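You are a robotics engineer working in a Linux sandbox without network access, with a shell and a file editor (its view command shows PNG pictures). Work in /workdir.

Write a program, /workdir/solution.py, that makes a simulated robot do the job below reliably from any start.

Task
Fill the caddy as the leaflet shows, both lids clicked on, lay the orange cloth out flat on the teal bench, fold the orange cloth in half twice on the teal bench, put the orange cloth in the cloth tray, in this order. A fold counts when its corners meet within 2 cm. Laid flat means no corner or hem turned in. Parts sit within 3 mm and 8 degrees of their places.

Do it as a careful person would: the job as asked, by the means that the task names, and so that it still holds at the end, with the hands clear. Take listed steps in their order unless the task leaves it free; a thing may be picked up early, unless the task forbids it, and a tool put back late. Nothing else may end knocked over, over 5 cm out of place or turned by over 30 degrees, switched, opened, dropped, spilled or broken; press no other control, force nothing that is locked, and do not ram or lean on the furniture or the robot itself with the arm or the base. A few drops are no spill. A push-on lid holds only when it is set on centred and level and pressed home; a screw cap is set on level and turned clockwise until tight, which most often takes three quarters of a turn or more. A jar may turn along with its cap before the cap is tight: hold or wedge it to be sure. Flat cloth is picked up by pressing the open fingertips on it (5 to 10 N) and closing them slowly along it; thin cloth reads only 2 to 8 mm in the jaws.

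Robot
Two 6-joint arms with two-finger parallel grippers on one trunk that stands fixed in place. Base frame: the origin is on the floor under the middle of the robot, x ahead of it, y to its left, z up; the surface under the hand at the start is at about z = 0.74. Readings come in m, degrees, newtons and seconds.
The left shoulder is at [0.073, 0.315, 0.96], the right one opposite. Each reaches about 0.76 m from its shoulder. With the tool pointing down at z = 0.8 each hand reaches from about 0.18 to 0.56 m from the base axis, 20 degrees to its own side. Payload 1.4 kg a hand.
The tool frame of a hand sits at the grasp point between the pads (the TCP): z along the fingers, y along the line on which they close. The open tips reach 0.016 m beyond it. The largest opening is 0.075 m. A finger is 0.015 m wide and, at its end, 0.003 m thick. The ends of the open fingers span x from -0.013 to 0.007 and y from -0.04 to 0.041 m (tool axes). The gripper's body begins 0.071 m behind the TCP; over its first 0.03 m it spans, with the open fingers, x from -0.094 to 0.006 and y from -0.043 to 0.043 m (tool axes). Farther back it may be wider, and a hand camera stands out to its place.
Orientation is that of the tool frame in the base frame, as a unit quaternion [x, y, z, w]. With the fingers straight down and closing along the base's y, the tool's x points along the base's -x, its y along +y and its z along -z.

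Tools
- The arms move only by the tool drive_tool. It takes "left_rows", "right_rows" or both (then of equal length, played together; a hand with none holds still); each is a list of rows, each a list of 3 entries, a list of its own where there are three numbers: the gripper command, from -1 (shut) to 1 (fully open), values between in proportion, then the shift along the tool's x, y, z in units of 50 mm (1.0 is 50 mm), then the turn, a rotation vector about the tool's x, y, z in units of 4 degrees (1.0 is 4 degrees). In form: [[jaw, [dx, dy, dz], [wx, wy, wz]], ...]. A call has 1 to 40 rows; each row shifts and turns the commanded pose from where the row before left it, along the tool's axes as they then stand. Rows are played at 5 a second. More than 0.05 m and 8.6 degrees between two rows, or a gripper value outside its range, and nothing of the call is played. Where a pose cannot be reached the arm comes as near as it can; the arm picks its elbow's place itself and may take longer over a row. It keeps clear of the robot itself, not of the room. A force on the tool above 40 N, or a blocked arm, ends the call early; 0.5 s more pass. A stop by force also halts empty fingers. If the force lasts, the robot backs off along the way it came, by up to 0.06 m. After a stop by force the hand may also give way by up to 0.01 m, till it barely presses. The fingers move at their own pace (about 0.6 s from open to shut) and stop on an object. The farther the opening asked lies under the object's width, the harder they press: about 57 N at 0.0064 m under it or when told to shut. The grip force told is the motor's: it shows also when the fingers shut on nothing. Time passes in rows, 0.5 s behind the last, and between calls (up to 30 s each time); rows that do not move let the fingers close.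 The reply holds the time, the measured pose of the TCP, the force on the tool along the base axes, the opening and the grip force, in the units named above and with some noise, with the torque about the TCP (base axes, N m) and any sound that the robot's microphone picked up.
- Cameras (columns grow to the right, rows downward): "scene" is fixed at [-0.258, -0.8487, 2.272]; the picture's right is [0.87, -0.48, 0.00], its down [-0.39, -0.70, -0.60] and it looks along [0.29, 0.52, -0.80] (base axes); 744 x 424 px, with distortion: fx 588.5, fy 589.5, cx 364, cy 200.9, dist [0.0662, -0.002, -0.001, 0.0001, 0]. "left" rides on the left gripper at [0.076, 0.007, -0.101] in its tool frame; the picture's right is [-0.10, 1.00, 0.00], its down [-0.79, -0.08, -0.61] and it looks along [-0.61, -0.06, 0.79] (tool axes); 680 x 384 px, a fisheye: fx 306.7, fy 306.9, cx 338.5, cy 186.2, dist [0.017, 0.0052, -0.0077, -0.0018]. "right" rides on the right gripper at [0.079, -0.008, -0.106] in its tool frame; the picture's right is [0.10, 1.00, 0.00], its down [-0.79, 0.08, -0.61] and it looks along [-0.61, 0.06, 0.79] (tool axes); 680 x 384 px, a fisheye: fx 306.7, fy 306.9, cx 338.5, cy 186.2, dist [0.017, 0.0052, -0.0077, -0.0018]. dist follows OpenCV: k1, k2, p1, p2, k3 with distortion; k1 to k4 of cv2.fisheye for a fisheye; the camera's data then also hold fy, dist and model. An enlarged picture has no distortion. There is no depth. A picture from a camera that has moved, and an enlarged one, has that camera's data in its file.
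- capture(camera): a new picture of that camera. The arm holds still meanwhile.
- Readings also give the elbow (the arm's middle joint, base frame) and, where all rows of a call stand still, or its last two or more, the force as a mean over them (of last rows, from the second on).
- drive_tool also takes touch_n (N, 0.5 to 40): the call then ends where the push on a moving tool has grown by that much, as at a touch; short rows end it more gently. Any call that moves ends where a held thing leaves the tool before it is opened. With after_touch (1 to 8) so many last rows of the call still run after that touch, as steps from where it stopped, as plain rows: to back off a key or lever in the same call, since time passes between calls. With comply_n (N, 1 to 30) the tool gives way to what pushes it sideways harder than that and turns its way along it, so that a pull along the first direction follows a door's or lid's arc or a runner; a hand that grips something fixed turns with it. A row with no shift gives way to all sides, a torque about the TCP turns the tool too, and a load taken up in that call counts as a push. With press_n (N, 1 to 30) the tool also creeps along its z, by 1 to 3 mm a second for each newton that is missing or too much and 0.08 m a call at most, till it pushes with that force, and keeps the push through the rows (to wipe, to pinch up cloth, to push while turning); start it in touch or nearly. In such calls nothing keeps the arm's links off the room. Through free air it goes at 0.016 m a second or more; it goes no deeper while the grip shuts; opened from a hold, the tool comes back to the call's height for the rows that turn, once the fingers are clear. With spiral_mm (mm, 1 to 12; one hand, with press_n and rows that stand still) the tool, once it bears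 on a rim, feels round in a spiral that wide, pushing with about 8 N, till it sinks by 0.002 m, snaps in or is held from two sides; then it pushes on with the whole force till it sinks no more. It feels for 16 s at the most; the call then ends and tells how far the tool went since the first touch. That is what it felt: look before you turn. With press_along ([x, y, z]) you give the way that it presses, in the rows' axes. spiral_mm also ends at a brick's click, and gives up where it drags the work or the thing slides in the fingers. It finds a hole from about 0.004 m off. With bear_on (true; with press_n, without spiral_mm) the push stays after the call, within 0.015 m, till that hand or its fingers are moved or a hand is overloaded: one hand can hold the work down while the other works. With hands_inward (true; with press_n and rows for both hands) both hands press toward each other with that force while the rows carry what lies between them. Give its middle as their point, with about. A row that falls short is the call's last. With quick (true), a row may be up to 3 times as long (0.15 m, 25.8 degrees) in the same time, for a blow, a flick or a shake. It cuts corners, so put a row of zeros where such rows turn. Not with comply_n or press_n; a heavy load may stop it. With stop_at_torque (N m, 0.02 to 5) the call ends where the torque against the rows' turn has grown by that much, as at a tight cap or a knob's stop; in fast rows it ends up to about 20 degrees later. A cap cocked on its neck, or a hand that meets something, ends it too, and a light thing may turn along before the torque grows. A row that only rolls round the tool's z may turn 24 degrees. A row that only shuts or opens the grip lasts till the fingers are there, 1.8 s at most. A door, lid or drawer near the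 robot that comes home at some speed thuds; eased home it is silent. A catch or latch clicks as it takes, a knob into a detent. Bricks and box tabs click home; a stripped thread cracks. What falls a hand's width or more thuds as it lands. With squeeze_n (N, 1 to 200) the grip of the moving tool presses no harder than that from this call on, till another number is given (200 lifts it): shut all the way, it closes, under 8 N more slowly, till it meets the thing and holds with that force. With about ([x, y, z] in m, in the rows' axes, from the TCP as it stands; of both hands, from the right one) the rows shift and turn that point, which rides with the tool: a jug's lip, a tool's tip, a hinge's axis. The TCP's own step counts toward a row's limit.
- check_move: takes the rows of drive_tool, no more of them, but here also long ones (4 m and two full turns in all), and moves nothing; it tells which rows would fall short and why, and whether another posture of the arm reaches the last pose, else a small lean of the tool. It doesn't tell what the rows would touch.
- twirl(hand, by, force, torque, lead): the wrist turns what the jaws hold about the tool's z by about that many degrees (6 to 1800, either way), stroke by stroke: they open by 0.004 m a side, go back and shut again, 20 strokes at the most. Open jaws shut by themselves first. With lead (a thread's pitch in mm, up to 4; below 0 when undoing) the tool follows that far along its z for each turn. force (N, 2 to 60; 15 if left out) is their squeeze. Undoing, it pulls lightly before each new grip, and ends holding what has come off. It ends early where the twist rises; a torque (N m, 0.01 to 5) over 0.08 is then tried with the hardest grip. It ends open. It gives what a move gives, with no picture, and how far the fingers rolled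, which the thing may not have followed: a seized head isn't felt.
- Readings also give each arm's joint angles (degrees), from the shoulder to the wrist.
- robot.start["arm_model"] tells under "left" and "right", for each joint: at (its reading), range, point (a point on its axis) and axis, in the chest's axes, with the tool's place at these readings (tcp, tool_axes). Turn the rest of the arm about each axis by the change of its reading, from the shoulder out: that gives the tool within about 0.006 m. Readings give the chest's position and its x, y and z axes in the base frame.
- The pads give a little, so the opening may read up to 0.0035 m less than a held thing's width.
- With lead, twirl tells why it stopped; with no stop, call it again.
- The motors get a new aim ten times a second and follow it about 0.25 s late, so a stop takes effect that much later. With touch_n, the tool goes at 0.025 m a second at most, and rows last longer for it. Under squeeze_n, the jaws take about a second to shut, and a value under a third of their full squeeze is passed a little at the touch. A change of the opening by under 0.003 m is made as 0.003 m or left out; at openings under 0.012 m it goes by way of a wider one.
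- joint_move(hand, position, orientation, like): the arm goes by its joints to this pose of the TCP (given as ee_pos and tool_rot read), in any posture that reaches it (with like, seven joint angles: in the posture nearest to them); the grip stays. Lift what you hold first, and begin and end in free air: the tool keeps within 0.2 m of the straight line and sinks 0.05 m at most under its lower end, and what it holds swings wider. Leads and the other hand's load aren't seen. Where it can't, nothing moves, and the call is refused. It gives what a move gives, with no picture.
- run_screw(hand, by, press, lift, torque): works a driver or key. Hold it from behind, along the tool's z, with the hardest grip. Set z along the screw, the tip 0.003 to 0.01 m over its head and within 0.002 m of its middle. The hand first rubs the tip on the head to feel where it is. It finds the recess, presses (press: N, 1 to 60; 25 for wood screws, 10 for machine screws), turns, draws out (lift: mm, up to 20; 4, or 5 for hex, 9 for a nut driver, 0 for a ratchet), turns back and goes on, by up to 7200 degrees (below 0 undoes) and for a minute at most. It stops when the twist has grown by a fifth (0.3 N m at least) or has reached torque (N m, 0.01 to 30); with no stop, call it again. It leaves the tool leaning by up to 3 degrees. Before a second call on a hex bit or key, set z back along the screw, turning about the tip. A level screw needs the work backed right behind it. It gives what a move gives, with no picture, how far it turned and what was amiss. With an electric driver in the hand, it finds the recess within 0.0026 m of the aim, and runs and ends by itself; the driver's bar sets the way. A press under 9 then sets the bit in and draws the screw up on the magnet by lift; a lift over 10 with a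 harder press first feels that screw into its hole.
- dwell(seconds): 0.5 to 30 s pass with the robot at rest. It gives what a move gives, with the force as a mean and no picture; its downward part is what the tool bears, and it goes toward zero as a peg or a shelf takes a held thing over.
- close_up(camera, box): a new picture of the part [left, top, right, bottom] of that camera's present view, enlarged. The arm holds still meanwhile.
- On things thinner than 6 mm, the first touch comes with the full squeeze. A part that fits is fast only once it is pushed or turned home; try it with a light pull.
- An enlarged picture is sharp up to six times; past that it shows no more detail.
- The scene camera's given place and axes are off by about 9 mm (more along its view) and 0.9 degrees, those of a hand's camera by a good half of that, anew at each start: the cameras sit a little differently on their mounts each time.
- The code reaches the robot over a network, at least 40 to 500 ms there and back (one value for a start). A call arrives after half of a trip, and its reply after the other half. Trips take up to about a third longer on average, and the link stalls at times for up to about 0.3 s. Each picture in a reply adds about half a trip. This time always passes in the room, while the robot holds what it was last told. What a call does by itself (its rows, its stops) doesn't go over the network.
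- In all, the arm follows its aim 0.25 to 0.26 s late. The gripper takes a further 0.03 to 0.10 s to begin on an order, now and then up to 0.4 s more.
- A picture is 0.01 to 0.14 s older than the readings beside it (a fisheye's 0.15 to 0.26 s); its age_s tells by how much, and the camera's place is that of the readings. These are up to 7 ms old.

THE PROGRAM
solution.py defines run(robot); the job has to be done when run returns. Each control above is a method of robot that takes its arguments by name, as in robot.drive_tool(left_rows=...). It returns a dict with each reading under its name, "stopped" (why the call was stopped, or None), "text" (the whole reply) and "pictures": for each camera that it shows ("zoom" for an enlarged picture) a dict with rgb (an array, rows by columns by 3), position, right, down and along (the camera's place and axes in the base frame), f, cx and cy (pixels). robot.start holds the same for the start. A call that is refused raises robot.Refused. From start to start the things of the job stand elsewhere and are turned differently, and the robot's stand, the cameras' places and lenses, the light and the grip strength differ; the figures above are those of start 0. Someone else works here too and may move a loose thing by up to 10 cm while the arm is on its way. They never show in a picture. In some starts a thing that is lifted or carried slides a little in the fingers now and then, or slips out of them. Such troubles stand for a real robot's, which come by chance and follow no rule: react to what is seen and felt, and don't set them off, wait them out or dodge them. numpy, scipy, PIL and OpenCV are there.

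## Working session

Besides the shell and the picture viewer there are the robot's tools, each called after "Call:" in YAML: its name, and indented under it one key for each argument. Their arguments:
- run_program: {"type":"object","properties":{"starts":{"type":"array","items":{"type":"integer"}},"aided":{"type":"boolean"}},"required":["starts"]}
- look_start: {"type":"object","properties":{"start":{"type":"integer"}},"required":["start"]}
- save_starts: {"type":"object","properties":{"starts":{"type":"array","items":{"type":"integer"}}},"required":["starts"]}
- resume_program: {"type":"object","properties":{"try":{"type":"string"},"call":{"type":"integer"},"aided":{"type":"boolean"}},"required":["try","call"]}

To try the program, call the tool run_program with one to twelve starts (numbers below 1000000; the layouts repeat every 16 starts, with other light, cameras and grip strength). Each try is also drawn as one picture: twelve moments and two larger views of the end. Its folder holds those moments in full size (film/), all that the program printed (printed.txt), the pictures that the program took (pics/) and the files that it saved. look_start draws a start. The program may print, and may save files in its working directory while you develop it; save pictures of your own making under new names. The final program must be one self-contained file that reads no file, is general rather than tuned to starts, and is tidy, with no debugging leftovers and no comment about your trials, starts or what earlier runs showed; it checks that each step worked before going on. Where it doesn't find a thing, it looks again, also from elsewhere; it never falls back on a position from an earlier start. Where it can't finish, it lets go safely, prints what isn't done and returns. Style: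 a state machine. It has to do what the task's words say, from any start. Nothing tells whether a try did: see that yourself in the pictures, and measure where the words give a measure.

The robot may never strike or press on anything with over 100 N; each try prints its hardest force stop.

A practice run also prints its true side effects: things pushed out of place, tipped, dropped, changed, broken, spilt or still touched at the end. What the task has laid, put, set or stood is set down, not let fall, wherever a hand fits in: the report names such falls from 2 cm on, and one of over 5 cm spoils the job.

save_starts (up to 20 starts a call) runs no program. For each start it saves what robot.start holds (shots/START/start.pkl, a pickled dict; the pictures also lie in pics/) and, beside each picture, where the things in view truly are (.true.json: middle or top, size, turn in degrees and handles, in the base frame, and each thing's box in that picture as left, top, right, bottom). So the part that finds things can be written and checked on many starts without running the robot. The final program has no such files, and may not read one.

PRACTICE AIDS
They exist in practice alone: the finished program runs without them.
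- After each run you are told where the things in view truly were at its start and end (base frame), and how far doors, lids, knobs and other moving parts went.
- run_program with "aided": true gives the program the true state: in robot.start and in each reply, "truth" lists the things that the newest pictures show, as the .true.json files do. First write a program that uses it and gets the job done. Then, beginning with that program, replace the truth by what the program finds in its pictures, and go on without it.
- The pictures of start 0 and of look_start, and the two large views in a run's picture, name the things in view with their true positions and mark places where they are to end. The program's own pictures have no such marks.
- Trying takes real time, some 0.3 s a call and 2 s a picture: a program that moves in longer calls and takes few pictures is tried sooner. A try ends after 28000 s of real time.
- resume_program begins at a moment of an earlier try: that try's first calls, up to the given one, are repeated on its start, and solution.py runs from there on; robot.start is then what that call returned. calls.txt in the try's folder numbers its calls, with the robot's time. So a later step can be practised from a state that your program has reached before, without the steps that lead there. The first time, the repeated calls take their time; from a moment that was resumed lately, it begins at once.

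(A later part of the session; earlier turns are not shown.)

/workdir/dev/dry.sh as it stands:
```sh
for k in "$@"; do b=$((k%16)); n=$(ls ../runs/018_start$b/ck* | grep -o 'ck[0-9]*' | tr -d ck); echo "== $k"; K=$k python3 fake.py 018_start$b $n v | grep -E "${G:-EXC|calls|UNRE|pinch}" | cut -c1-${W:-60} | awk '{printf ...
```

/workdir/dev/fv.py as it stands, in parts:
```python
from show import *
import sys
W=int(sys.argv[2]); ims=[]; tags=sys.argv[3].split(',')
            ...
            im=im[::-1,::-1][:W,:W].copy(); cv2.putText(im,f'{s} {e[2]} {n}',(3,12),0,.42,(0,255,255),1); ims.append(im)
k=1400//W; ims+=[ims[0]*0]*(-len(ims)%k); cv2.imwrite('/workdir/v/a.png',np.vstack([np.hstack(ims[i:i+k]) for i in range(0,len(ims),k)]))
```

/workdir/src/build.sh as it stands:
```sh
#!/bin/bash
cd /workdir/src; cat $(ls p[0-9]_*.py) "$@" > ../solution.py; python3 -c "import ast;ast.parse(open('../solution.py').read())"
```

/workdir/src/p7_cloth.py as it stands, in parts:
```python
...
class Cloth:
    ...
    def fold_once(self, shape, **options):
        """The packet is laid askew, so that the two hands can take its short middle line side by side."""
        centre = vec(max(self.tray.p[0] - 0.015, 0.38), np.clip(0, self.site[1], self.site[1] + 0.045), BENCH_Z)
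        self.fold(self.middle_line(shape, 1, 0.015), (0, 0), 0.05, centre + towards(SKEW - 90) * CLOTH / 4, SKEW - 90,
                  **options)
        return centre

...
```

```bash
cd /workdir/src; sed -i 's/centre = vec(max(self.tray.p\[0\] - 0.015, 0.38), np.clip/centre = vec(max(self.tray.p[0] - 0.005, 0.42), np.clip/; s/^SHORT_LAY = .*/SHORT_LAY = ((0.24, 0.175), (0.21, 0.14), (0.15, 0.115), (0.035, 0.025), (0.0, 0.012))/' p7_cloth.py; ./build.sh dbg.py x0.py x5.py; cd ../dev; G="EXC|calls|UNRE|drop|TROU" W=90 bash dry.sh 0 2 4 15 | sed 's/w2.0//g'
```

```text
== 0
calls 108 t 248 |   drop 53 l -69/-0  [263, 146, 765] r 62/0  [263, -131, 765] |   drop 75 l 0/-4  [263, 146, 765] r 100/0  [263, -131, 765] |   drop 93 l 16/28  [577, 40, 752] r 40/0  [361, -142, 752] |   drop 112 l -90/24  [294, 72, 752] r 90/24  [294, -72, 752] |   drop 131 r 45/0  [328, -360, 758] | 
== 2
calls 104 t 237 |   drop 54 l -22/-0  [293, 90, 765] r 74/-0  [293, -188, 765] |   drop 75 l 0/-0  [293, 90, 765] r 100/-0  [293, -188, 765] |   drop 93 l 16/32  [579, 30, 752] r 40/-0  [360, -154, 752] |   drop 112 l -90/28  [294, 70, 752] r 90/24  [294, -70, 752] |   drop 131 r 45/-0  [363, -416, 758] | 
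== 4
calls 102 t 222 |   drop 50 l -44/-0  [257, 92, 765] r 70/-0  [257, -185, 765] |   drop 70 l 0/-8  [257, 92, 765] r 42/0  [257, -185, 765] |   drop 88 l 16/28  [578, 32, 752] r 40/0  [360, -151, 752] |   drop 107 l -90/24  [294, 72, 752] r 90/24  [294, -72, 752] |   drop 125 r 0/0  [384, -418, 758] | 
== 15
calls 102 t 227 |   drop 49 l -66/-0  [253, 146, 765] r 48/-0  [253, -131, 765] |   drop 68 l 0/-8  [253, 146, 765] r 94/-0  [253, -131, 765] |   drop 86 l 16/28  [578, 41, 752] r 40/-0  [360, -142, 752] |   drop 105 l -90/24  [293, 73, 752] r 90/24  [294, -73, 752] |   drop 124 r 45/-0  [314, -359, 758] | 
```

Call:
run_program:
  starts: [0,2,4,8,12,15,16,18,20,24,28,31]
  aided: true

```text
start 0: the program ran to its end; ended at 665 s after 236 calls; force stops 0; side effects: none; picture: runs/025_start0/film.png
truly, at the start (base frame, m): blue pump dispenser middle [0.301, 0.291, 0.777], turned 115.0 degrees; white swab tube middle [0.367, 0.352, 0.779], turned 116.0 degrees; yellow cleaner dropper middle [0.385, 0.423, 0.785], turned -160.0 degrees; red dust blower middle [0.371, 0.285, 0.79], turned 88.0 degrees; steel dispenser lid middle [0.235, 0.328, 0.747], turned -95.0 degrees; green tube lid middle [0.36, 0.19, 0.747], turned -172.0 degrees; orange cloth middle [0.378, -0.047, 0.756], its own corners [[0.403, -0.012, 0.741], [0.451, -0.062, 0.741], [0.28, -0.117, 0.741], [0.263, 0.033, 0.743]], 31% lying open; teal bench top [0.49, 0.1, 0.74], turned -90.0 degrees; cloth tray top [0.385, -0.3, 0.744], turned -90.0 degrees; cleaning caddy middle [0.485, 0.36, 0.753], turned -90.0 degrees; cloth tray middle [0.385, -0.3, 0.752], turned -90.0 degrees
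truly, at the end (base frame, m): blue pump dispenser middle [0.301, 0.291, 0.777], turned 115.0 degrees; white swab tube middle [0.367, 0.352, 0.779], turned 116.0 degrees; yellow cleaner dropper middle [0.385, 0.423, 0.785], turned -160.0 degrees; red dust blower middle [0.371, 0.285, 0.79], turned 88.0 degrees; steel dispenser lid middle [0.235, 0.328, 0.747], turned -95.0 degrees; green tube lid middle [0.36, 0.19, 0.747], turned -172.0 degrees; orange cloth middle [0.355, -0.305, 0.755], its own corners [[0.337, -0.189, 0.745], [0.467, -0.297, 0.756], [0.482, -0.292, 0.747], [0.281, -0.194, 0.766]], 28% lying open; teal bench top [0.49, 0.1, 0.74], turned -90.0 degrees; cloth tray top [0.385, -0.3, 0.744], turned -90.0 degrees; cloth tray middle [0.385, -0.3, 0.752], turned -90.0 degrees; cleaning caddy middle [0.485, 0.36, 0.753], turned -90.0 degrees; leaflet middle [0.657, 0.419, 0.873], turned -84.0 degrees

start 2: the program ran to its end; ended at 534 s after 250 calls; force stops 0; side effects: none; picture: runs/025_start2/film.png
truly, at the start (base frame, m): blue pump dispenser middle [0.413, 0.322, 0.777], turned -68.0 degrees; white swab tube middle [0.389, 0.248, 0.779], turned -22.0 degrees; yellow cleaner dropper middle [0.452, 0.469, 0.785], turned -152.0 degrees; red dust blower middle [0.48, 0.157, 0.79], turned -32.0 degrees; steel dispenser lid middle [0.352, 0.42, 0.747], turned -159.0 degrees; green tube lid middle [0.309, 0.345, 0.747], turned 142.0 degrees; orange cloth middle [0.433, -0.058, 0.758], its own corners [[0.456, -0.034, 0.741], [0.484, -0.102, 0.741], [0.317, -0.062, 0.741], [0.383, 0.083, 0.742]], 31% lying open; teal bench top [0.54, 0.05, 0.74], turned -90.0 degrees; cloth tray top [0.435, -0.35, 0.744], turned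 -90.0 degrees; cleaning caddy middle [0.535, 0.31, 0.753], turned -90.0 degrees; cloth tray middle [0.435, -0.35, 0.752], turned -90.0 degrees; leaflet middle [0.71, 0.327, 0.873], turned -91.0 degrees
truly, at the end (base frame, m): blue pump dispenser middle [0.413, 0.322, 0.777], turned -68.0 degrees; white swab tube middle [0.389, 0.248, 0.779], turned -22.0 degrees; yellow cleaner dropper middle [0.452, 0.469, 0.785], turned -152.0 degrees; red dust blower middle [0.48, 0.157, 0.79], turned -31.0 degrees; steel dispenser lid middle [0.352, 0.42, 0.747], turned -159.0 degrees; green tube lid middle [0.309, 0.345, 0.747], turned 142.0 degrees; orange cloth middle [0.405, -0.357, 0.753], its own corners [[0.435, -0.238, 0.749], [0.481, -0.273, 0.745], [0.518, -0.404, 0.747], [0.451, -0.285, 0.746]], 31% lying open; teal bench top [0.54, 0.05, 0.74], turned -90.0 degrees; cloth tray top [0.435, -0.35, 0.744], turned -90.0 degrees; cloth tray middle [0.435, -0.35, 0.752], turned -90.0 degrees; cleaning caddy middle [0.535, 0.31, 0.753], turned -90.0 degrees

start 4: the program ran to its end; ended at 312 s after 146 calls; force stops 0; side effects: none; picture: runs/025_start4/film.png
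truly, at the start (base frame, m): blue pump dispenser middle [0.353, 0.221, 0.777], turned -99.0 degrees; white swab tube middle [0.337, 0.405, 0.779], turned -62.0 degrees; yellow cleaner dropper middle [0.336, 0.497, 0.785], turned -129.0 degrees; red dust blower middle [0.235, 0.38, 0.79], turned -4.0 degrees; steel dispenser lid middle [0.251, 0.295, 0.747], turned -146.0 degrees; green tube lid middle [0.488, 0.452, 0.747], turned 153.0 degrees; orange cloth middle [0.409, -0.073, 0.757], its own corners [[0.433, -0.067, 0.741], [0.447, -0.13, 0.74], [0.293, -0.056, 0.741], [0.367, 0.072, 0.742]], 31% lying open; teal bench top [0.49, 0.05, 0.74], turned -90.0 degrees; cloth tray top [0.385, -0.35, 0.744], turned -90.0 degrees; cleaning caddy middle [0.485, 0.31, 0.753], turned -90.0 degrees; cloth tray middle [0.385, -0.35, 0.752], turned -90.0 degrees; leaflet middle [0.649, 0.372, 0.873], turned -93.0 degrees
truly, at the end (base frame, m): blue pump dispenser middle [0.353, 0.221, 0.777], turned -99.0 degrees; white swab tube middle [0.337, 0.405, 0.779], turned -62.0 degrees; yellow cleaner dropper middle [0.336, 0.497, 0.785], turned -129.0 degrees; red dust blower middle [0.235, 0.38, 0.79], turned -4.0 degrees; steel dispenser lid middle [0.251, 0.295, 0.747], turned -146.0 degrees; green tube lid middle [0.488, 0.452, 0.747], turned 153.0 degrees; orange cloth middle [0.366, -0.031, 0.743], its own corners [[0.234, 0.106, 0.741], [0.488, 0.139, 0.741], [0.531, -0.169, 0.746], [0.231, -0.194, 0.741]], 89% lying open; teal bench top [0.49, 0.05, 0.74], turned -90.0 degrees; cloth tray top [0.385, -0.35, 0.744], turned -90.0 degrees; cloth tray middle [0.385, -0.35, 0.752], turned -90.0 degrees
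EXC Trouble('a move was stopped: stopped in row 1 (left hand): the arm was blocked (arm near the other arm); the commanded pose is now the measured one')

start 8: the program ran to its end; ended at 645 s after 243 calls; force stops 0; side effects: none; picture: runs/025_start8/film.png
truly, at the start (base frame, m): blue pump dispenser middle [0.388, 0.235, 0.777], turned -68.0 degrees; white swab tube middle [0.254, 0.307, 0.779], turned 134.0 degrees; yellow cleaner dropper middle [0.346, 0.366, 0.785], turned -122.0 degrees; red dust blower middle [0.467, 0.152, 0.79], turned 127.0 degrees; steel dispenser lid middle [0.299, 0.154, 0.747], turned 71.0 degrees; green tube lid middle [0.482, 0.479, 0.747], turned 112.0 degrees; orange cloth middle [0.379, -0.032, 0.758], its own corners [[0.409, -0.001, 0.741], [0.431, -0.084, 0.74], [0.26, -0.059, 0.741], [0.309, 0.101, 0.743]], 31% lying open; teal bench top [0.49, 0.05, 0.74], turned -90.0 degrees; cloth tray top [0.385, -0.35, 0.744], turned -90.0 degrees; cleaning caddy middle [0.485, 0.31, 0.753], turned -90.0 degrees; cloth tray middle [0.385, -0.35, 0.752], turned -90.0 degrees; leaflet middle [0.674, 0.42, 0.873], turned -92.0 degrees
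truly, at the end (base frame, m): blue pump dispenser middle [0.388, 0.235, 0.777], turned -68.0 degrees; white swab tube middle [0.254, 0.307, 0.779], turned 134.0 degrees; yellow cleaner dropper middle [0.346, 0.366, 0.785], turned -122.0 degrees; red dust blower middle [0.517, 0.107, 0.762], turned 73.0 degrees; steel dispenser lid middle [0.299, 0.154, 0.747], turned 71.0 degrees; green tube lid middle [0.482, 0.479, 0.747], turned 112.0 degrees; orange cloth middle [0.387, -0.351, 0.754], its own corners [[0.44, -0.351, 0.745], [0.415, -0.268, 0.748], [0.438, -0.228, 0.769], [0.472, -0.442, 0.756]], 32% lying open; teal bench top [0.49, 0.05, 0.74], turned -90.0 degrees; cloth tray top [0.385, -0.35, 0.744], turned -90.0 degrees; cloth tray middle [0.385, -0.35, 0.752], turned -90.0 degrees; cleaning caddy middle [0.485, 0.31, 0.753], turned -90.0 degrees; leaflet middle [0.674, 0.42, 0.873], turned -92.0 degrees

start 12: the program ran to its end; ended at 233 s after 94 calls; force stops 0; side effects: cc swabs is still touched; wiping cloth is still touched; picture: runs/025_start12/film.png
truly, at the start (base frame, m): blue pump dispenser middle [0.287, 0.403, 0.777], turned 1.0 degrees; white swab tube middle [0.476, 0.091, 0.779], turned -144.0 degrees; yellow cleaner dropper middle [0.287, 0.254, 0.785], turned 0.0 degrees; red dust blower middle [0.446, 0.199, 0.79], turned -69.0 degrees; steel dispenser lid middle [0.358, 0.328, 0.747], turned -155.0 degrees; green tube lid middle [0.465, 0.405, 0.747], turned 152.0 degrees; orange cloth middle [0.415, -0.126, 0.756], its own corners [[0.437, -0.106, 0.749], [0.487, -0.173, 0.74], [0.288, -0.174, 0.741], [0.343, 0.011, 0.742]], 33% lying open; teal bench top [0.54, 0.0, 0.74], turned -90.0 degrees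; cloth tray top [0.435, -0.4, 0.744], turned -90.0 degrees; cleaning caddy middle [0.535, 0.26, 0.753], turned -90.0 degrees; cloth tray middle [0.435, -0.4, 0.752], turned -90.0 degrees
truly, at the end (base frame, m): white swab tube middle [0.472, 0.093, 0.78], turned -142.0 degrees; yellow cleaner dropper middle [0.287, 0.254, 0.785], turned 0.0 degrees; red dust blower middle [0.446, 0.199, 0.79], turned -69.0 degrees; steel dispenser lid middle [0.358, 0.328, 0.747], turned -155.0 degrees; orange cloth middle [0.42, -0.108, 0.742], its own corners [[0.275, 0.05, 0.743], [0.584, 0.026, 0.748], [0.532, -0.281, 0.741], [0.274, -0.254, 0.741]], 91% lying open; teal bench top [0.54, 0.0, 0.74], turned -90.0 degrees; cloth tray top [0.435, -0.4, 0.744], turned -90.0 degrees; cloth tray middle [0.435, -0.4, 0.752], turned -90.0 degrees; cleaning caddy middle [0.535, 0.26, 0.753], turned -90.0 degrees; leaflet middle [0.693, 0.371, 0.873], turned -91.0 degrees
EXC Trouble('the cloth is not in the fingers')

start 15: the program ran to its end; ended at 432 s after 188 calls; force stops 1, the hardest at 40 N; side effects: wiping cloth is still touched; picture: runs/025_start15/film.png
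truly, at the start (base frame, m): blue pump dispenser middle [0.392, 0.356, 0.777], turned -26.0 degrees; white swab tube middle [0.351, 0.418, 0.779], turned 91.0 degrees; yellow cleaner dropper middle [0.483, 0.571, 0.785], turned 5.0 degrees; red dust blower middle [0.448, 0.204, 0.79], turned -113.0 degrees; steel dispenser lid middle [0.279, 0.338, 0.747], turned -62.0 degrees; green tube lid middle [0.328, 0.493, 0.747], turned 177.0 degrees; orange cloth middle [0.458, -0.008, 0.756], its own corners [[0.499, 0.055, 0.741], [0.535, -0.02, 0.741], [0.359, -0.071, 0.741], [0.341, 0.103, 0.743]], 34% lying open; teal bench top [0.49, 0.1, 0.74], turned -90.0 degrees; cloth tray top [0.385, -0.3, 0.744], turned -90.0 degrees; cleaning caddy middle [0.485, 0.36, 0.753], turned -90.0 degrees; cloth tray middle [0.385, -0.3, 0.752], turned -90.0 degrees; leaflet middle [0.68, 0.434, 0.873], turned -91.0 degrees
truly, at the end (base frame, m): blue pump dispenser middle [0.392, 0.356, 0.777], turned -26.0 degrees; white swab tube middle [0.351, 0.418, 0.779], turned 91.0 degrees; yellow cleaner dropper middle [0.483, 0.571, 0.785], turned 5.0 degrees; red dust blower middle [0.499, 0.229, 0.761], turned -69.0 degrees; steel dispenser lid middle [0.279, 0.338, 0.747], turned -62.0 degrees; green tube lid middle [0.328, 0.493, 0.747], turned 177.0 degrees; orange cloth middle [0.384, -0.006, 0.744], its own corners [[0.223, -0.134, 0.75], [0.271, 0.14, 0.745], [0.538, 0.14, 0.742], [0.501, -0.151, 0.741]], 84% lying open; teal bench top [0.49, 0.1, 0.74], turned -90.0 degrees; cloth tray top [0.385, -0.3, 0.744], turned -90.0 degrees; cloth tray middle [0.385, -0.3, 0.752], turned -90.0 degrees; cleaning caddy middle [0.485, 0.36, 0.753], turned -90.0 degrees; leaflet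 middle [0.68, 0.434, 0.873], turned -91.0 degrees
EXC Trouble('the cloth is not in the fingers')

start 16: the program ran to its end; ended at 593 s after 244 calls; force stops 0; side effects: none; picture: runs/025_start16/film.png
truly, at the start (base frame, m): blue pump dispenser middle [0.301, 0.291, 0.777], turned 115.0 degrees; white swab tube middle [0.367, 0.352, 0.779], turned 116.0 degrees; yellow cleaner dropper middle [0.385, 0.423, 0.785], turned -160.0 degrees; red dust blower middle [0.371, 0.285, 0.79], turned 88.0 degrees; steel dispenser lid middle [0.235, 0.328, 0.747], turned -95.0 degrees; green tube lid middle [0.36, 0.19, 0.747], turned -172.0 degrees; orange cloth middle [0.378, -0.047, 0.756], its own corners [[0.403, -0.012, 0.741], [0.451, -0.062, 0.741], [0.28, -0.117, 0.741], [0.263, 0.033, 0.743]], 31% lying open; teal bench top [0.49, 0.1, 0.74], turned -90.0 degrees; cloth tray top [0.385, -0.3, 0.744], turned -90.0 degrees; cleaning caddy middle [0.485, 0.36, 0.753], turned -90.0 degrees; leaflet middle [0.657, 0.419, 0.873], turned -84.0 degrees; cloth tray middle [0.385, -0.3, 0.752], turned -90.0 degrees
truly, at the end (base frame, m): blue pump dispenser middle [0.301, 0.291, 0.777], turned 115.0 degrees; white swab tube middle [0.367, 0.352, 0.779], turned 116.0 degrees; yellow cleaner dropper middle [0.385, 0.423, 0.785], turned -160.0 degrees; red dust blower middle [0.371, 0.285, 0.79], turned 88.0 degrees; steel dispenser lid middle [0.235, 0.328, 0.747], turned -95.0 degrees; green tube lid middle [0.36, 0.19, 0.747], turned -172.0 degrees; orange cloth middle [0.359, -0.304, 0.755], its own corners [[0.372, -0.19, 0.769], [0.411, -0.193, 0.752], [0.475, -0.28, 0.751], [0.363, -0.308, 0.753]], 30% lying open; teal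 bench top [0.49, 0.1, 0.74], turned -90.0 degrees; cloth tray top [0.385, -0.304, 0.744], turned -91.0 degrees; cloth tray middle [0.385, -0.304, 0.752], turned -91.0 degrees; cleaning caddy middle [0.485, 0.36, 0.753], turned -90.0 degrees; leaflet middle [0.657, 0.419, 0.873], turned -84.0 degrees

start 18: the program ran to its end; ended at 474 s after 179 calls; force stops 0; side effects: cc blower is still touched; wiping cloth is still touched; picture: runs/025_start18/film.png
truly, at the start (base frame, m): blue pump dispenser middle [0.413, 0.322, 0.777], turned -68.0 degrees; white swab tube middle [0.389, 0.248, 0.779], turned -22.0 degrees; yellow cleaner dropper middle [0.452, 0.469, 0.785], turned -152.0 degrees; red dust blower middle [0.48, 0.157, 0.79], turned -32.0 degrees; steel dispenser lid middle [0.352, 0.42, 0.747], turned -159.0 degrees; green tube lid middle [0.309, 0.345, 0.747], turned 142.0 degrees; orange cloth middle [0.433, -0.058, 0.758], its own corners [[0.456, -0.034, 0.741], [0.484, -0.102, 0.741], [0.317, -0.062, 0.741], [0.383, 0.083, 0.742]], 31% lying open; teal bench top [0.54, 0.05, 0.74], turned -90.0 degrees; cloth tray top [0.435, -0.35, 0.744], turned -90.0 degrees; cleaning caddy middle [0.535, 0.31, 0.753], turned -90.0 degrees; leaflet middle [0.71, 0.327, 0.873], turned -91.0 degrees; cloth tray middle [0.435, -0.35, 0.752], turned -90.0 degrees
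truly, at the end (base frame, m): blue pump dispenser middle [0.413, 0.322, 0.777], turned -68.0 degrees; white swab tube middle [0.389, 0.248, 0.779], turned -22.0 degrees; yellow cleaner dropper middle [0.452, 0.469, 0.785], turned -152.0 degrees; red dust blower middle [0.477, 0.161, 0.785], turned -35.0 degrees; steel dispenser lid middle [0.352, 0.42, 0.747], turned -159.0 degrees; green tube lid middle [0.309, 0.345, 0.747], turned 142.0 degrees; orange cloth middle [0.431, -0.058, 0.744], its own corners [[0.299, -0.209, 0.759], [0.288, 0.081, 0.745], [0.571, 0.087, 0.742], [0.544, -0.181, 0.741]], 86% lying open; teal bench top [0.54, 0.05, 0.74], turned -90.0 degrees; cloth tray top [0.435, -0.35, 0.744], turned -90.0 degrees; cloth tray middle [0.435, -0.35, 0.752], turned -90.0 degrees; cleaning caddy middle [0.535, 0.31, 0.753], turned -90.0 degrees; leaflet middle [0.71, 0.327, 0.873], turned -91.0 degrees
EXC Trouble('the cloth is not in the fingers')

start 20: the program ran to its end; ended at 569 s after 235 calls; force stops 0; side effects: none; picture: runs/025_start20/film.png
truly, at the start (base frame, m): blue pump dispenser middle [0.353, 0.221, 0.777], turned -99.0 degrees; white swab tube middle [0.337, 0.405, 0.779], turned -62.0 degrees; yellow cleaner dropper middle [0.336, 0.497, 0.785], turned -129.0 degrees; red dust blower middle [0.235, 0.38, 0.79], turned -4.0 degrees; steel dispenser lid middle [0.251, 0.295, 0.747], turned -146.0 degrees; green tube lid middle [0.488, 0.452, 0.747], turned 153.0 degrees; orange cloth middle [0.409, -0.073, 0.757], its own corners [[0.433, -0.067, 0.741], [0.447, -0.13, 0.74], [0.293, -0.056, 0.741], [0.367, 0.072, 0.742]], 31% lying open; teal bench top [0.49, 0.05, 0.74], turned -90.0 degrees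; cloth tray top [0.385, -0.35, 0.744], turned -90.0 degrees; cleaning caddy middle [0.485, 0.31, 0.753], turned -90.0 degrees; leaflet middle [0.649, 0.372, 0.873], turned -93.0 degrees; cloth tray middle [0.385, -0.35, 0.752], turned -90.0 degrees
truly, at the end (base frame, m): blue pump dispenser middle [0.353, 0.221, 0.777], turned -99.0 degrees; white swab tube middle [0.337, 0.405, 0.779], turned -62.0 degrees; yellow cleaner dropper middle [0.336, 0.497, 0.785], turned -129.0 degrees; red dust blower middle [0.235, 0.38, 0.79], turned -4.0 degrees; steel dispenser lid middle [0.251, 0.295, 0.747], turned -146.0 degrees; green tube lid middle [0.488, 0.452, 0.747], turned 153.0 degrees; orange cloth middle [0.385, -0.357, 0.751], its own corners [[0.469, -0.412, 0.745], [0.441, -0.249, 0.755], [0.436, -0.251, 0.767], [0.477, -0.374, 0.745]], 35% lying open; teal bench top [0.49, 0.05, 0.74], turned -90.0 degrees; cloth tray top [0.385, -0.35, 0.744], turned -90.0 degrees; cloth tray middle [0.385, -0.35, 0.752], turned -90.0 degrees; cleaning caddy middle [0.485, 0.31, 0.753], turned -90.0 degrees; leaflet middle [0.649, 0.372, 0.873], turned -93.0 degrees

start 24: the program ran to its end; ended at 413 s after 149 calls; force stops 0; side effects: none; picture: runs/025_start24/film.png
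truly, at the start (base frame, m): blue pump dispenser middle [0.388, 0.235, 0.777], turned -68.0 degrees; white swab tube middle [0.254, 0.307, 0.779], turned 134.0 degrees; yellow cleaner dropper middle [0.346, 0.366, 0.785], turned -122.0 degrees; red dust blower middle [0.467, 0.152, 0.79], turned 127.0 degrees; steel dispenser lid middle [0.299, 0.154, 0.747], turned 71.0 degrees; green tube lid middle [0.482, 0.479, 0.747], turned 112.0 degrees; orange cloth middle [0.379, -0.032, 0.758], its own corners [[0.409, -0.001, 0.741], [0.431, -0.084, 0.74], [0.26, -0.059, 0.741], [0.309, 0.101, 0.743]], 31% lying open; teal bench top [0.49, 0.05, 0.74], turned -90.0 degrees; cloth tray top [0.385, -0.35, 0.744], turned -90.0 degrees; cleaning caddy middle [0.485, 0.31, 0.753], turned -90.0 degrees; cloth tray middle [0.385, -0.35, 0.752], turned -90.0 degrees; leaflet middle [0.674, 0.42, 0.873], turned -92.0 degrees
truly, at the end (base frame, m): blue pump dispenser middle [0.388, 0.235, 0.777], turned -68.0 degrees; white swab tube middle [0.254, 0.307, 0.779], turned 134.0 degrees; yellow cleaner dropper middle [0.346, 0.366, 0.785], turned -122.0 degrees; red dust blower middle [0.513, 0.105, 0.761], turned 74.0 degrees; steel dispenser lid middle [0.299, 0.154, 0.747], turned 71.0 degrees; green tube lid middle [0.482, 0.479, 0.747], turned 112.0 degrees; orange cloth middle [0.356, -0.353, 0.754], its own corners [[0.448, -0.294, 0.747], [0.445, -0.289, 0.749], [0.466, -0.326, 0.745], [0.306, -0.237, 0.746]], 28% lying open; teal bench top [0.49, 0.05, 0.74], turned -90.0 degrees; cloth tray top [0.385, -0.35, 0.744], turned -90.0 degrees; cloth tray middle [0.385, -0.35, 0.752], turned -90.0 degrees; cleaning caddy middle [0.485, 0.31, 0.753], turned -90.0 degrees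; leaflet middle [0.674, 0.42, 0.873], turned -92.0 degrees

start 28: the program ran to its end; ended at 210 s after 90 calls; force stops 0; side effects: cc swabs is still touched; wiping cloth is still touched; picture: runs/025_start28/film.png
truly, at the start (base frame, m): blue pump dispenser middle [0.287, 0.403, 0.777], turned 1.0 degrees; white swab tube middle [0.476, 0.091, 0.779], turned -144.0 degrees; yellow cleaner dropper middle [0.287, 0.254, 0.785], turned 0.0 degrees; red dust blower middle [0.446, 0.199, 0.79], turned -69.0 degrees; steel dispenser lid middle [0.358, 0.328, 0.747], turned -155.0 degrees; green tube lid middle [0.465, 0.405, 0.747], turned 152.0 degrees; orange cloth middle [0.415, -0.126, 0.756], its own corners [[0.437, -0.106, 0.749], [0.487, -0.173, 0.74], [0.288, -0.174, 0.741], [0.343, 0.011, 0.742]], 33% lying open; teal bench top [0.54, 0.0, 0.74], turned -90.0 degrees; cloth tray top [0.435, -0.4, 0.744], turned -90.0 degrees; cleaning caddy middle [0.535, 0.26, 0.753], turned -90.0 degrees; cloth tray middle [0.435, -0.4, 0.752], turned -90.0 degrees; leaflet middle [0.693, 0.371, 0.873], turned -91.0 degrees
truly, at the end (base frame, m): white swab tube middle [0.474, 0.093, 0.78], turned -140.0 degrees; yellow cleaner dropper middle [0.287, 0.254, 0.785], turned 0.0 degrees; red dust blower middle [0.446, 0.199, 0.79], turned -69.0 degrees; steel dispenser lid middle [0.358, 0.328, 0.747], turned -155.0 degrees; orange cloth middle [0.423, -0.105, 0.742], its own corners [[0.277, 0.05, 0.742], [0.587, 0.031, 0.741], [0.535, -0.276, 0.741], [0.275, -0.247, 0.741]], 91% lying open; teal bench top [0.54, 0.0, 0.74], turned -90.0 degrees; cloth tray top [0.435, -0.4, 0.744], turned -90.0 degrees; cloth tray middle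 [0.435, -0.4, 0.752], turned -90.0 degrees; cleaning caddy middle [0.535, 0.26, 0.753], turned -90.0 degrees; leaflet middle [0.693, 0.371, 0.873], turned -91.0 degrees
EXC Trouble('the cloth is not in the fingers')

start 31: the program ran to its end; ended at 601 s after 233 calls; force stops 0; side effects: none; picture: runs/025_start31/film.png
truly, at the start (base frame, m): blue pump dispenser middle [0.392, 0.356, 0.777], turned -26.0 degrees; white swab tube middle [0.351, 0.418, 0.779], turned 91.0 degrees; yellow cleaner dropper middle [0.483, 0.571, 0.785], turned 5.0 degrees; red dust blower middle [0.448, 0.204, 0.79], turned -113.0 degrees; steel dispenser lid middle [0.279, 0.338, 0.747], turned -62.0 degrees; green tube lid middle [0.328, 0.493, 0.747], turned 177.0 degrees; orange cloth middle [0.458, -0.008, 0.756], its own corners [[0.499, 0.055, 0.741], [0.535, -0.02, 0.741], [0.359, -0.071, 0.741], [0.341, 0.103, 0.743]], 34% lying open; teal bench top [0.49, 0.1, 0.74], turned -90.0 degrees; cloth tray top [0.385, -0.3, 0.744], turned -90.0 degrees; cleaning caddy middle [0.485, 0.36, 0.753], turned -90.0 degrees; cloth tray middle [0.385, -0.3, 0.752], turned -90.0 degrees; leaflet middle [0.68, 0.434, 0.873], turned -91.0 degrees
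truly, at the end (base frame, m): blue pump dispenser middle [0.392, 0.356, 0.777], turned -26.0 degrees; white swab tube middle [0.351, 0.418, 0.779], turned 91.0 degrees; yellow cleaner dropper middle [0.483, 0.571, 0.785], turned 5.0 degrees; red dust blower middle [0.449, 0.205, 0.79], turned -114.0 degrees; steel dispenser lid middle [0.279, 0.338, 0.747], turned -62.0 degrees; green tube lid middle [0.328, 0.493, 0.747], turned 177.0 degrees; orange cloth middle [0.39, -0.29, 0.753], its own corners [[0.463, -0.368, 0.756], [0.415, -0.352, 0.746], [0.499, -0.216, 0.755], [0.482, -0.272, 0.745]], 32% lying open; teal bench top [0.49, 0.1, 0.74], turned -90.0 degrees; cloth tray top [0.385, -0.3, 0.744], turned -90.0 degrees; cloth tray middle [0.385, -0.3, 0.752], turned -90.0 degrees; cleaning caddy middle [0.485, 0.36, 0.753], turned -90.0 degrees; leaflet middle [0.68, 0.434, 0.873], turned -91.0 degrees
```

```bash
cd /workdir/dev; for s in 0 2 8 16 20 24 31; do echo "== $(head -2 ../runs/025_start$s/say.txt | tail -1)"; grep -E "^(r[0-9]|fold|tray|TROU|EXC)" ../runs/025_start$s/say.txt | sed 's/ top 0.7/ t/; s/open 0\./o/; s/00 / /g; s/, /,/g' | cut -c1-130; done; python3 fv.py 25 175 fold,tray
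```

```text
== 0 0 C 0.0600
r0 62 o75 t760 A0.79 len [309,283,197,314] span [206,192,175,191] miss [7,8,6,30] gaps [175]
r1 84 o80 t680 A0.82 len [308,243,287,268] span [202,204,171,189] miss [20,48,8,9] gaps [242]
r2 105 o75 t8 A0.76 len [275,240,314,242] span [209,211,195,186] miss [27,37,7,5] gaps [232]
r3 129 o98 t620 A1. len [306,302,309,310] span [210,212,213,202] miss [9,2,9,4] gaps [291]
r4 152 o94 t570 A0.97 len [291,306,313,297] span [215,201,203,210] miss [16,12,7,5] gaps [269]
r5 173 o76 t670 A0.79 len [285,282,225,307] span [197,205,172,183] miss [16,27,37,9] gaps [236]
fold1 196 o50 t660 A0.50 len [170,315,142,300] span [156,158,172,167] miss [11,126,151,6] gaps [16,41]
fold2 217 o33 t680 A0.33 len [161,245,276,112] span [135,102,129,110] miss [130,191,66,11] gaps [172,174]
tray 236 o28 t870 A0.27 len [245,151,51,292] span [143,99,107,113] miss [11,177,77,4] gaps [213,224]
== 2 1 K 0.0600
r0 68 o77 t710 A0.81 len [253,300,260,295] span [195,192,212,191] miss [5,27,14,19] gaps [225]
r1 93 o85 t690 A0.88 len [307,291,307,238] span [207,225,202,190] miss [22,8,7,16] gaps [218]
TROUBLE a move was stopped: out of reach 100
r2 110 o85 t690 A0.88 len [305,293,310,239] span [205,226,200,188] miss [19,11,7,16] gaps [218]
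r3 134 o89 t570 A0.92 len [290,304,263,315] span [227,199,206,202] miss [22,12,8,32] gaps [238]
TROUBLE the cloth is not in the fingers 143
r4 157 o89 t570 A0.92 len [291,304,265,314] span [226,199,207,204] miss [22,12,3,32] gaps [238]
TROUBLE the cloth is not in the fingers 167
r5 180 o89 t570 A0.92 len [292,303,264,313] span [226,200,206,203] miss [22,10,5,30] gaps [238]
fold1 2 o46 t680 A0.47 len [151,295,159,286] span [160,162,162,153] miss [5,152,128,26] gaps [15,44]
fold2 223 o36 t9 A0.36 len [184,195,235,144] span [125,90,143,115] miss [129,144,10,3] gaps [176,200]
tray 242 o31 t790 A0.29 len [183,131,184,153] span [101,89,123,106] miss [113,165,7,4] gaps [137,186]
== 8 0 E 0.0700
r0 66 o89 t720 A0.90 len [253,293,317,311] span [202,178,199,209] miss [6,36,10,6] gaps [275]
r1 91 o92 t7 A0.94 len [289,275,314,317] span [214,201,208,197] miss [9,19,9,16] gaps [279]
r2 114 o87 t670 A0.89 len [282,282,304,289] span [223,206,198,204] miss [18,14,16,5] gaps [276]
r3 138 o97 t580 A1. len [302,305,307,308] span [218,202,209,202] miss [3,14,12,18] gaps [273]
r4 162 o95 t640 A0.97 len [293,301,310,308] span [201,207,208,211] miss [30,1,5,10] gaps [252]
r5 187 o91 t690 A0.93 len [271,288,307,315] span [208,190,202,206] miss [7,23,2,9] gaps [244]
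fold1 207 o47 t9 A0.50 len [153,294,158,324] span [165,178,170,170] miss [5,141,135,49] gaps [13,24]
fold2 227 o34 t770 A0.33 len [145,240,278,117] span [119,95,160,114] miss [121,159,2,5] gaps [176,242]
tray 243 o32 t920 A0.33 len [155,191,249,137] span [122,90,156,131] miss [130,128,3,20] gaps [183,217]
== 16 2 C 0.0500
r0 74 o81 t680 A0.83 len [302,274,254,295] span [212,193,190,187] miss [11,8,25,8] gaps [212]
r1 97 o95 t6 A0.96 len [293,305,309,300] span [212,204,200,209] miss [10,28,8,10] gaps [271]
r2 118 o83 t850 A0.83 len [284,233,311,310] span [207,185,177,197] miss [11,64,19,8] gaps [210]
r3 139 o81 t680 A0.83 len [283,258,270,311] span [200,194,187,182] miss [12,27,26,11] gaps [216]
r4 160 o77 t7 A0.77 len [277,256,276,266] span [193,199,182,175] miss [20,16,27,15] gaps [216]
r5 180 o73 t720 A0.76 len [273,253,280,259] span [198,191,173,183] miss [50,23,16,30] gaps [209]
fold1 2 o52 t740 A0.53 len [188,298,159,285] span [169,178,158,148] miss [3,90,107,12] gaps [74,107]
fold2 223 o40 t750 A0.40 len [186,188,277,178] span [143,103,149,125] miss [117,129,36,3] gaps [208,228]
tray 244 o30 t9 A0.29 len [201,164,162,145] span [98,107,121,105] miss [105,91,28,13] gaps [125,138]
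== 20 1 E 0.0500
r0 61 o75 t790 A0.78 len [247,278,251,307] span [186,208,197,195] miss [5,50,16,8] gaps [217]
TROUBLE the cloth is not in the fingers 70
r1 81 o77 t590 A0.79 len [240,300,256,290] span [190,197,199,189] miss [6,25,16,4] gaps [230]
r2 106 o66 t8 A0.67 len [307,274,185,234] span [188,210,156,170] miss [43,14,7,8] gaps [191]
r3 127 o73 t710 A0.75 len [293,274,254,244] span [197,203,172,169] miss [45,13,17,53] gaps [156]
r4 151 o72 t7 A0.73 len [291,263,250,244] span [199,204,175,164] miss [42,19,7,64] gaps [152]
r5 172 o70 t680 A0.73 len [292,264,249,240] span [203,202,170,164] miss [45,19,20,66] gaps [150]
fold1 193 o58 t650 A0.59 len [191,294,178,309] span [171,175,172,167] miss [13,111,110,5] gaps [71,75]
fold2 215 o36 t730 A0.35 len [188,207,254,130] span [136,101,127,117] miss [131,164,39,18] gaps [157,158]
tray 235 o35 t760 A0.36 len [192,198,246,137] span [137,94,141,121] miss [140,168,41,12] gaps [166,166]
== 24 1 C 0.0600
r0 64 o85 t640 A0.87 len [276,278,285,302] span [201,205,202,210] miss [4,9,11,2] gaps [272]
r1 89 o94 t560 A0.96 len [291,297,309,305] span [213,212,206,207] miss [10,9,7,7] gaps [291]
fold1 109 o48 t930 A0.51 len [153,300,154,327] span [171,181,176,174] miss [5,152,144,33] gaps [5,9]
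fold2 132 o28 t630 A0.27 len [142,148,186,177] span [111,99,109,100] miss [141,190,131,4] gaps [50,63]
tray 149 o28 t870 A0.24 len [148,164,132,166] span [110,85,117,108] miss [28,179,122,3] gaps [153,183]
== 31 0 E 0.0600
r0 61 o70 t760 A0.75 len [240,256,252,313] span [185,190,183,193] miss [3,26,25,4] gaps [213]
r1 84 o94 t610 A0.97 len [303,294,305,317] span [211,193,194,212] miss [6,27,11,4] gaps [257]
r2 110 o95 t570 A0.98 len [290,294,320,314] span [215,200,204,213] miss [17,11,10,1] gaps [258]
r3 132 o91 t630 A0.96 len [295,282,309,307] span [217,212,201,201] miss [6,19,7,7] gaps [284]
r4 153 o84 t690 A0.89 len [291,298,265,300] span [216,198,188,195] miss [8,15,39,6] gaps [226]
r5 176 o92 t640 A0.95 len [300,289,305,316] span [205,210,170,211] miss [2,12,14,3] gaps [263]
fold1 196 o51 t580 A0.51 len [154,312,150,314] span [168,183,173,165] miss [7,148,148,2] gaps [16,18]
fold2 217 o32 t790 A0.32 len [151,309,310,109] span [134,102,112,109] miss [132,145,53,2] gaps [145,146]
tray 233 o32 t830 A0.32 len [170,318,334,83] span [136,104,119,113] miss [116,138,40,4] gaps [156,160]
```

View /workdir/v/a.png

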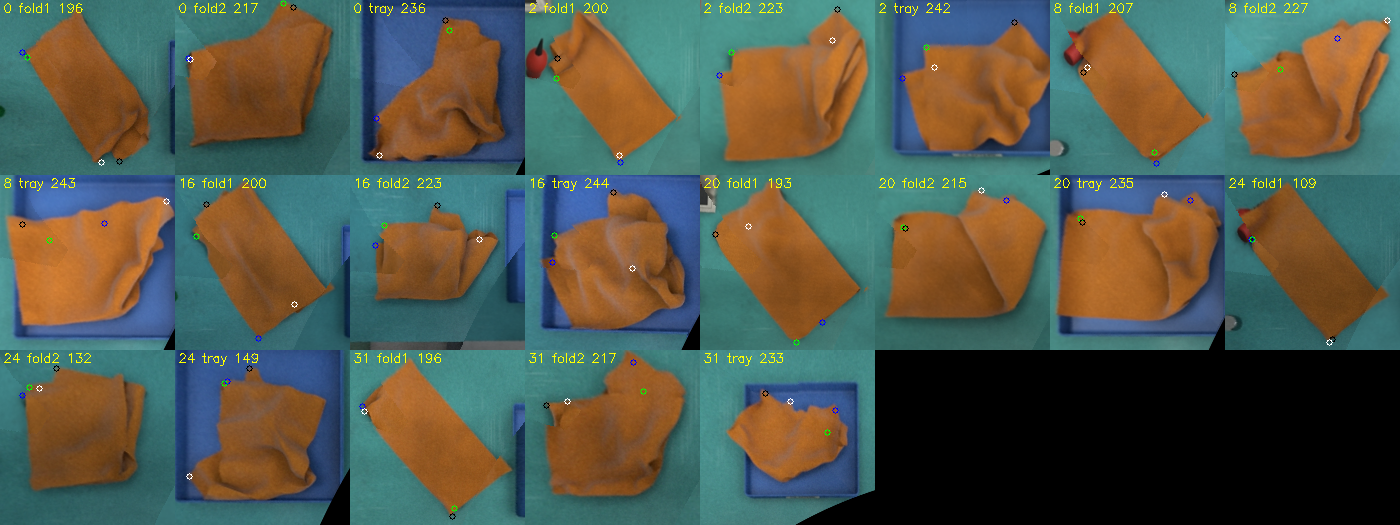

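```bash
cd /workdir/dev; sed -i 's/k=1400\/\/W/k=int(os.environ.get("N",1400\/\/W))/; s/^import sys/import sys,os/' fv.py; N=6 python3 fv.py 25 200 r 0,8,16,20,31; for s in 0 8 16 20 31; do grep -E "^  side" ../runs/025_start$s/say.txt | awk '{printf "%s ",$2} END {print ""}'; done; grep -E "pinch|drop" ../runs/025_start16/say.txt | head -12; for s in 0 2 8 16 20 24 31; do grep -E "pinch" ../runs/025_start$s/say.txt | tail -2 | head -1; done
```

```text
3 0 2 1 3 3 
3 0 2 3 3 3 
3 3 3 0 1 0 
3 1 0 0 0 0 
3 3 3 0 3 3 
  pinch 57 l -38/-56/29 w1.7 [8, 2, 2] r 52/17/1 w4.8 [2, 5, 0]
  drop 65 l -70/2 w1.7 [265, 128, 765] r 2/-4 w2.0 [260, -126, 765]
  pinch 84 l -95/-95/27 w3.1 [-13, 4, 0] r -5/67/24 w2.6 [10, -4, 0]
  drop 88 l 35/-1 w2.4 [264, 126, 766] r 100/2 w2.2 [267, -114, 764]
  pinch 106 l -89/-89/-0 w10.7 [-12, 1, 0] r 1/121/44 w2.1 [11, 7, 0]
  drop 109 l -1/-6 w2.2 [257, 118, 762] r 100/3 w2.0 [265, -92, 764]
  pinch 127 l -90/-89/24 w2.1 [-14, 2, 0] r 0/66/20 w1.8 [12, -4, 0]
  drop 130 l 1/-5 w2.1 [259, 123, 762] r 100/3 w1.7 [264, -104, 765]
  pinch 148 l -46/-58/-0 w2.2 [-11, -2, 2] r 44/67/1 w7.7 [0, 1, -3]
  drop 151 l -55/0 w2.2 [266, 135, 766] r 70/-0 w2.1 [261, -127, 765]
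  pinch 169 l -2/-67/17 w2.5 [10, 4, 1] r 88/81/20 w2.1 [-11, 0, -1]
  drop 171 l -100/4 w2.5 [267, 103, 767] r -34/-1 w2.1 [261, -93, 764]
  pinch 205 l -56/-56/32 w1.9 [0, -2, 2] r 124/124/32 w1.5 [1, 1, 0]
  pinch 211 l -52/-52/33 w7.3 [1, -3, 3] r 128/128/32 w2.0 [0, 1, -1]
  pinch 215 l -56/-56/33 w2.5 [3, 0, 2] r 124/123/33 w2.7 [0, 0, -1]
  pinch 211 l -54/-54/28 w1.8 [1, 1, 2] r 126/126/24 w1.6 [-1, -2, 0]
  pinch 204 l -53/-53/24 w1.8 [0, 3, 2] r 127/127/24 w1.7 [1, 0, -2]
  pinch 120 l -56/-56/33 w2.9 [3, -4, 3] r 124/124/32 w1.8 [0, -2, -1]
  pinch 205 l -50/-51/32 w2.2 [-1, -1, 1] r 130/130/32 w6.1 [0, 0, -2]
```

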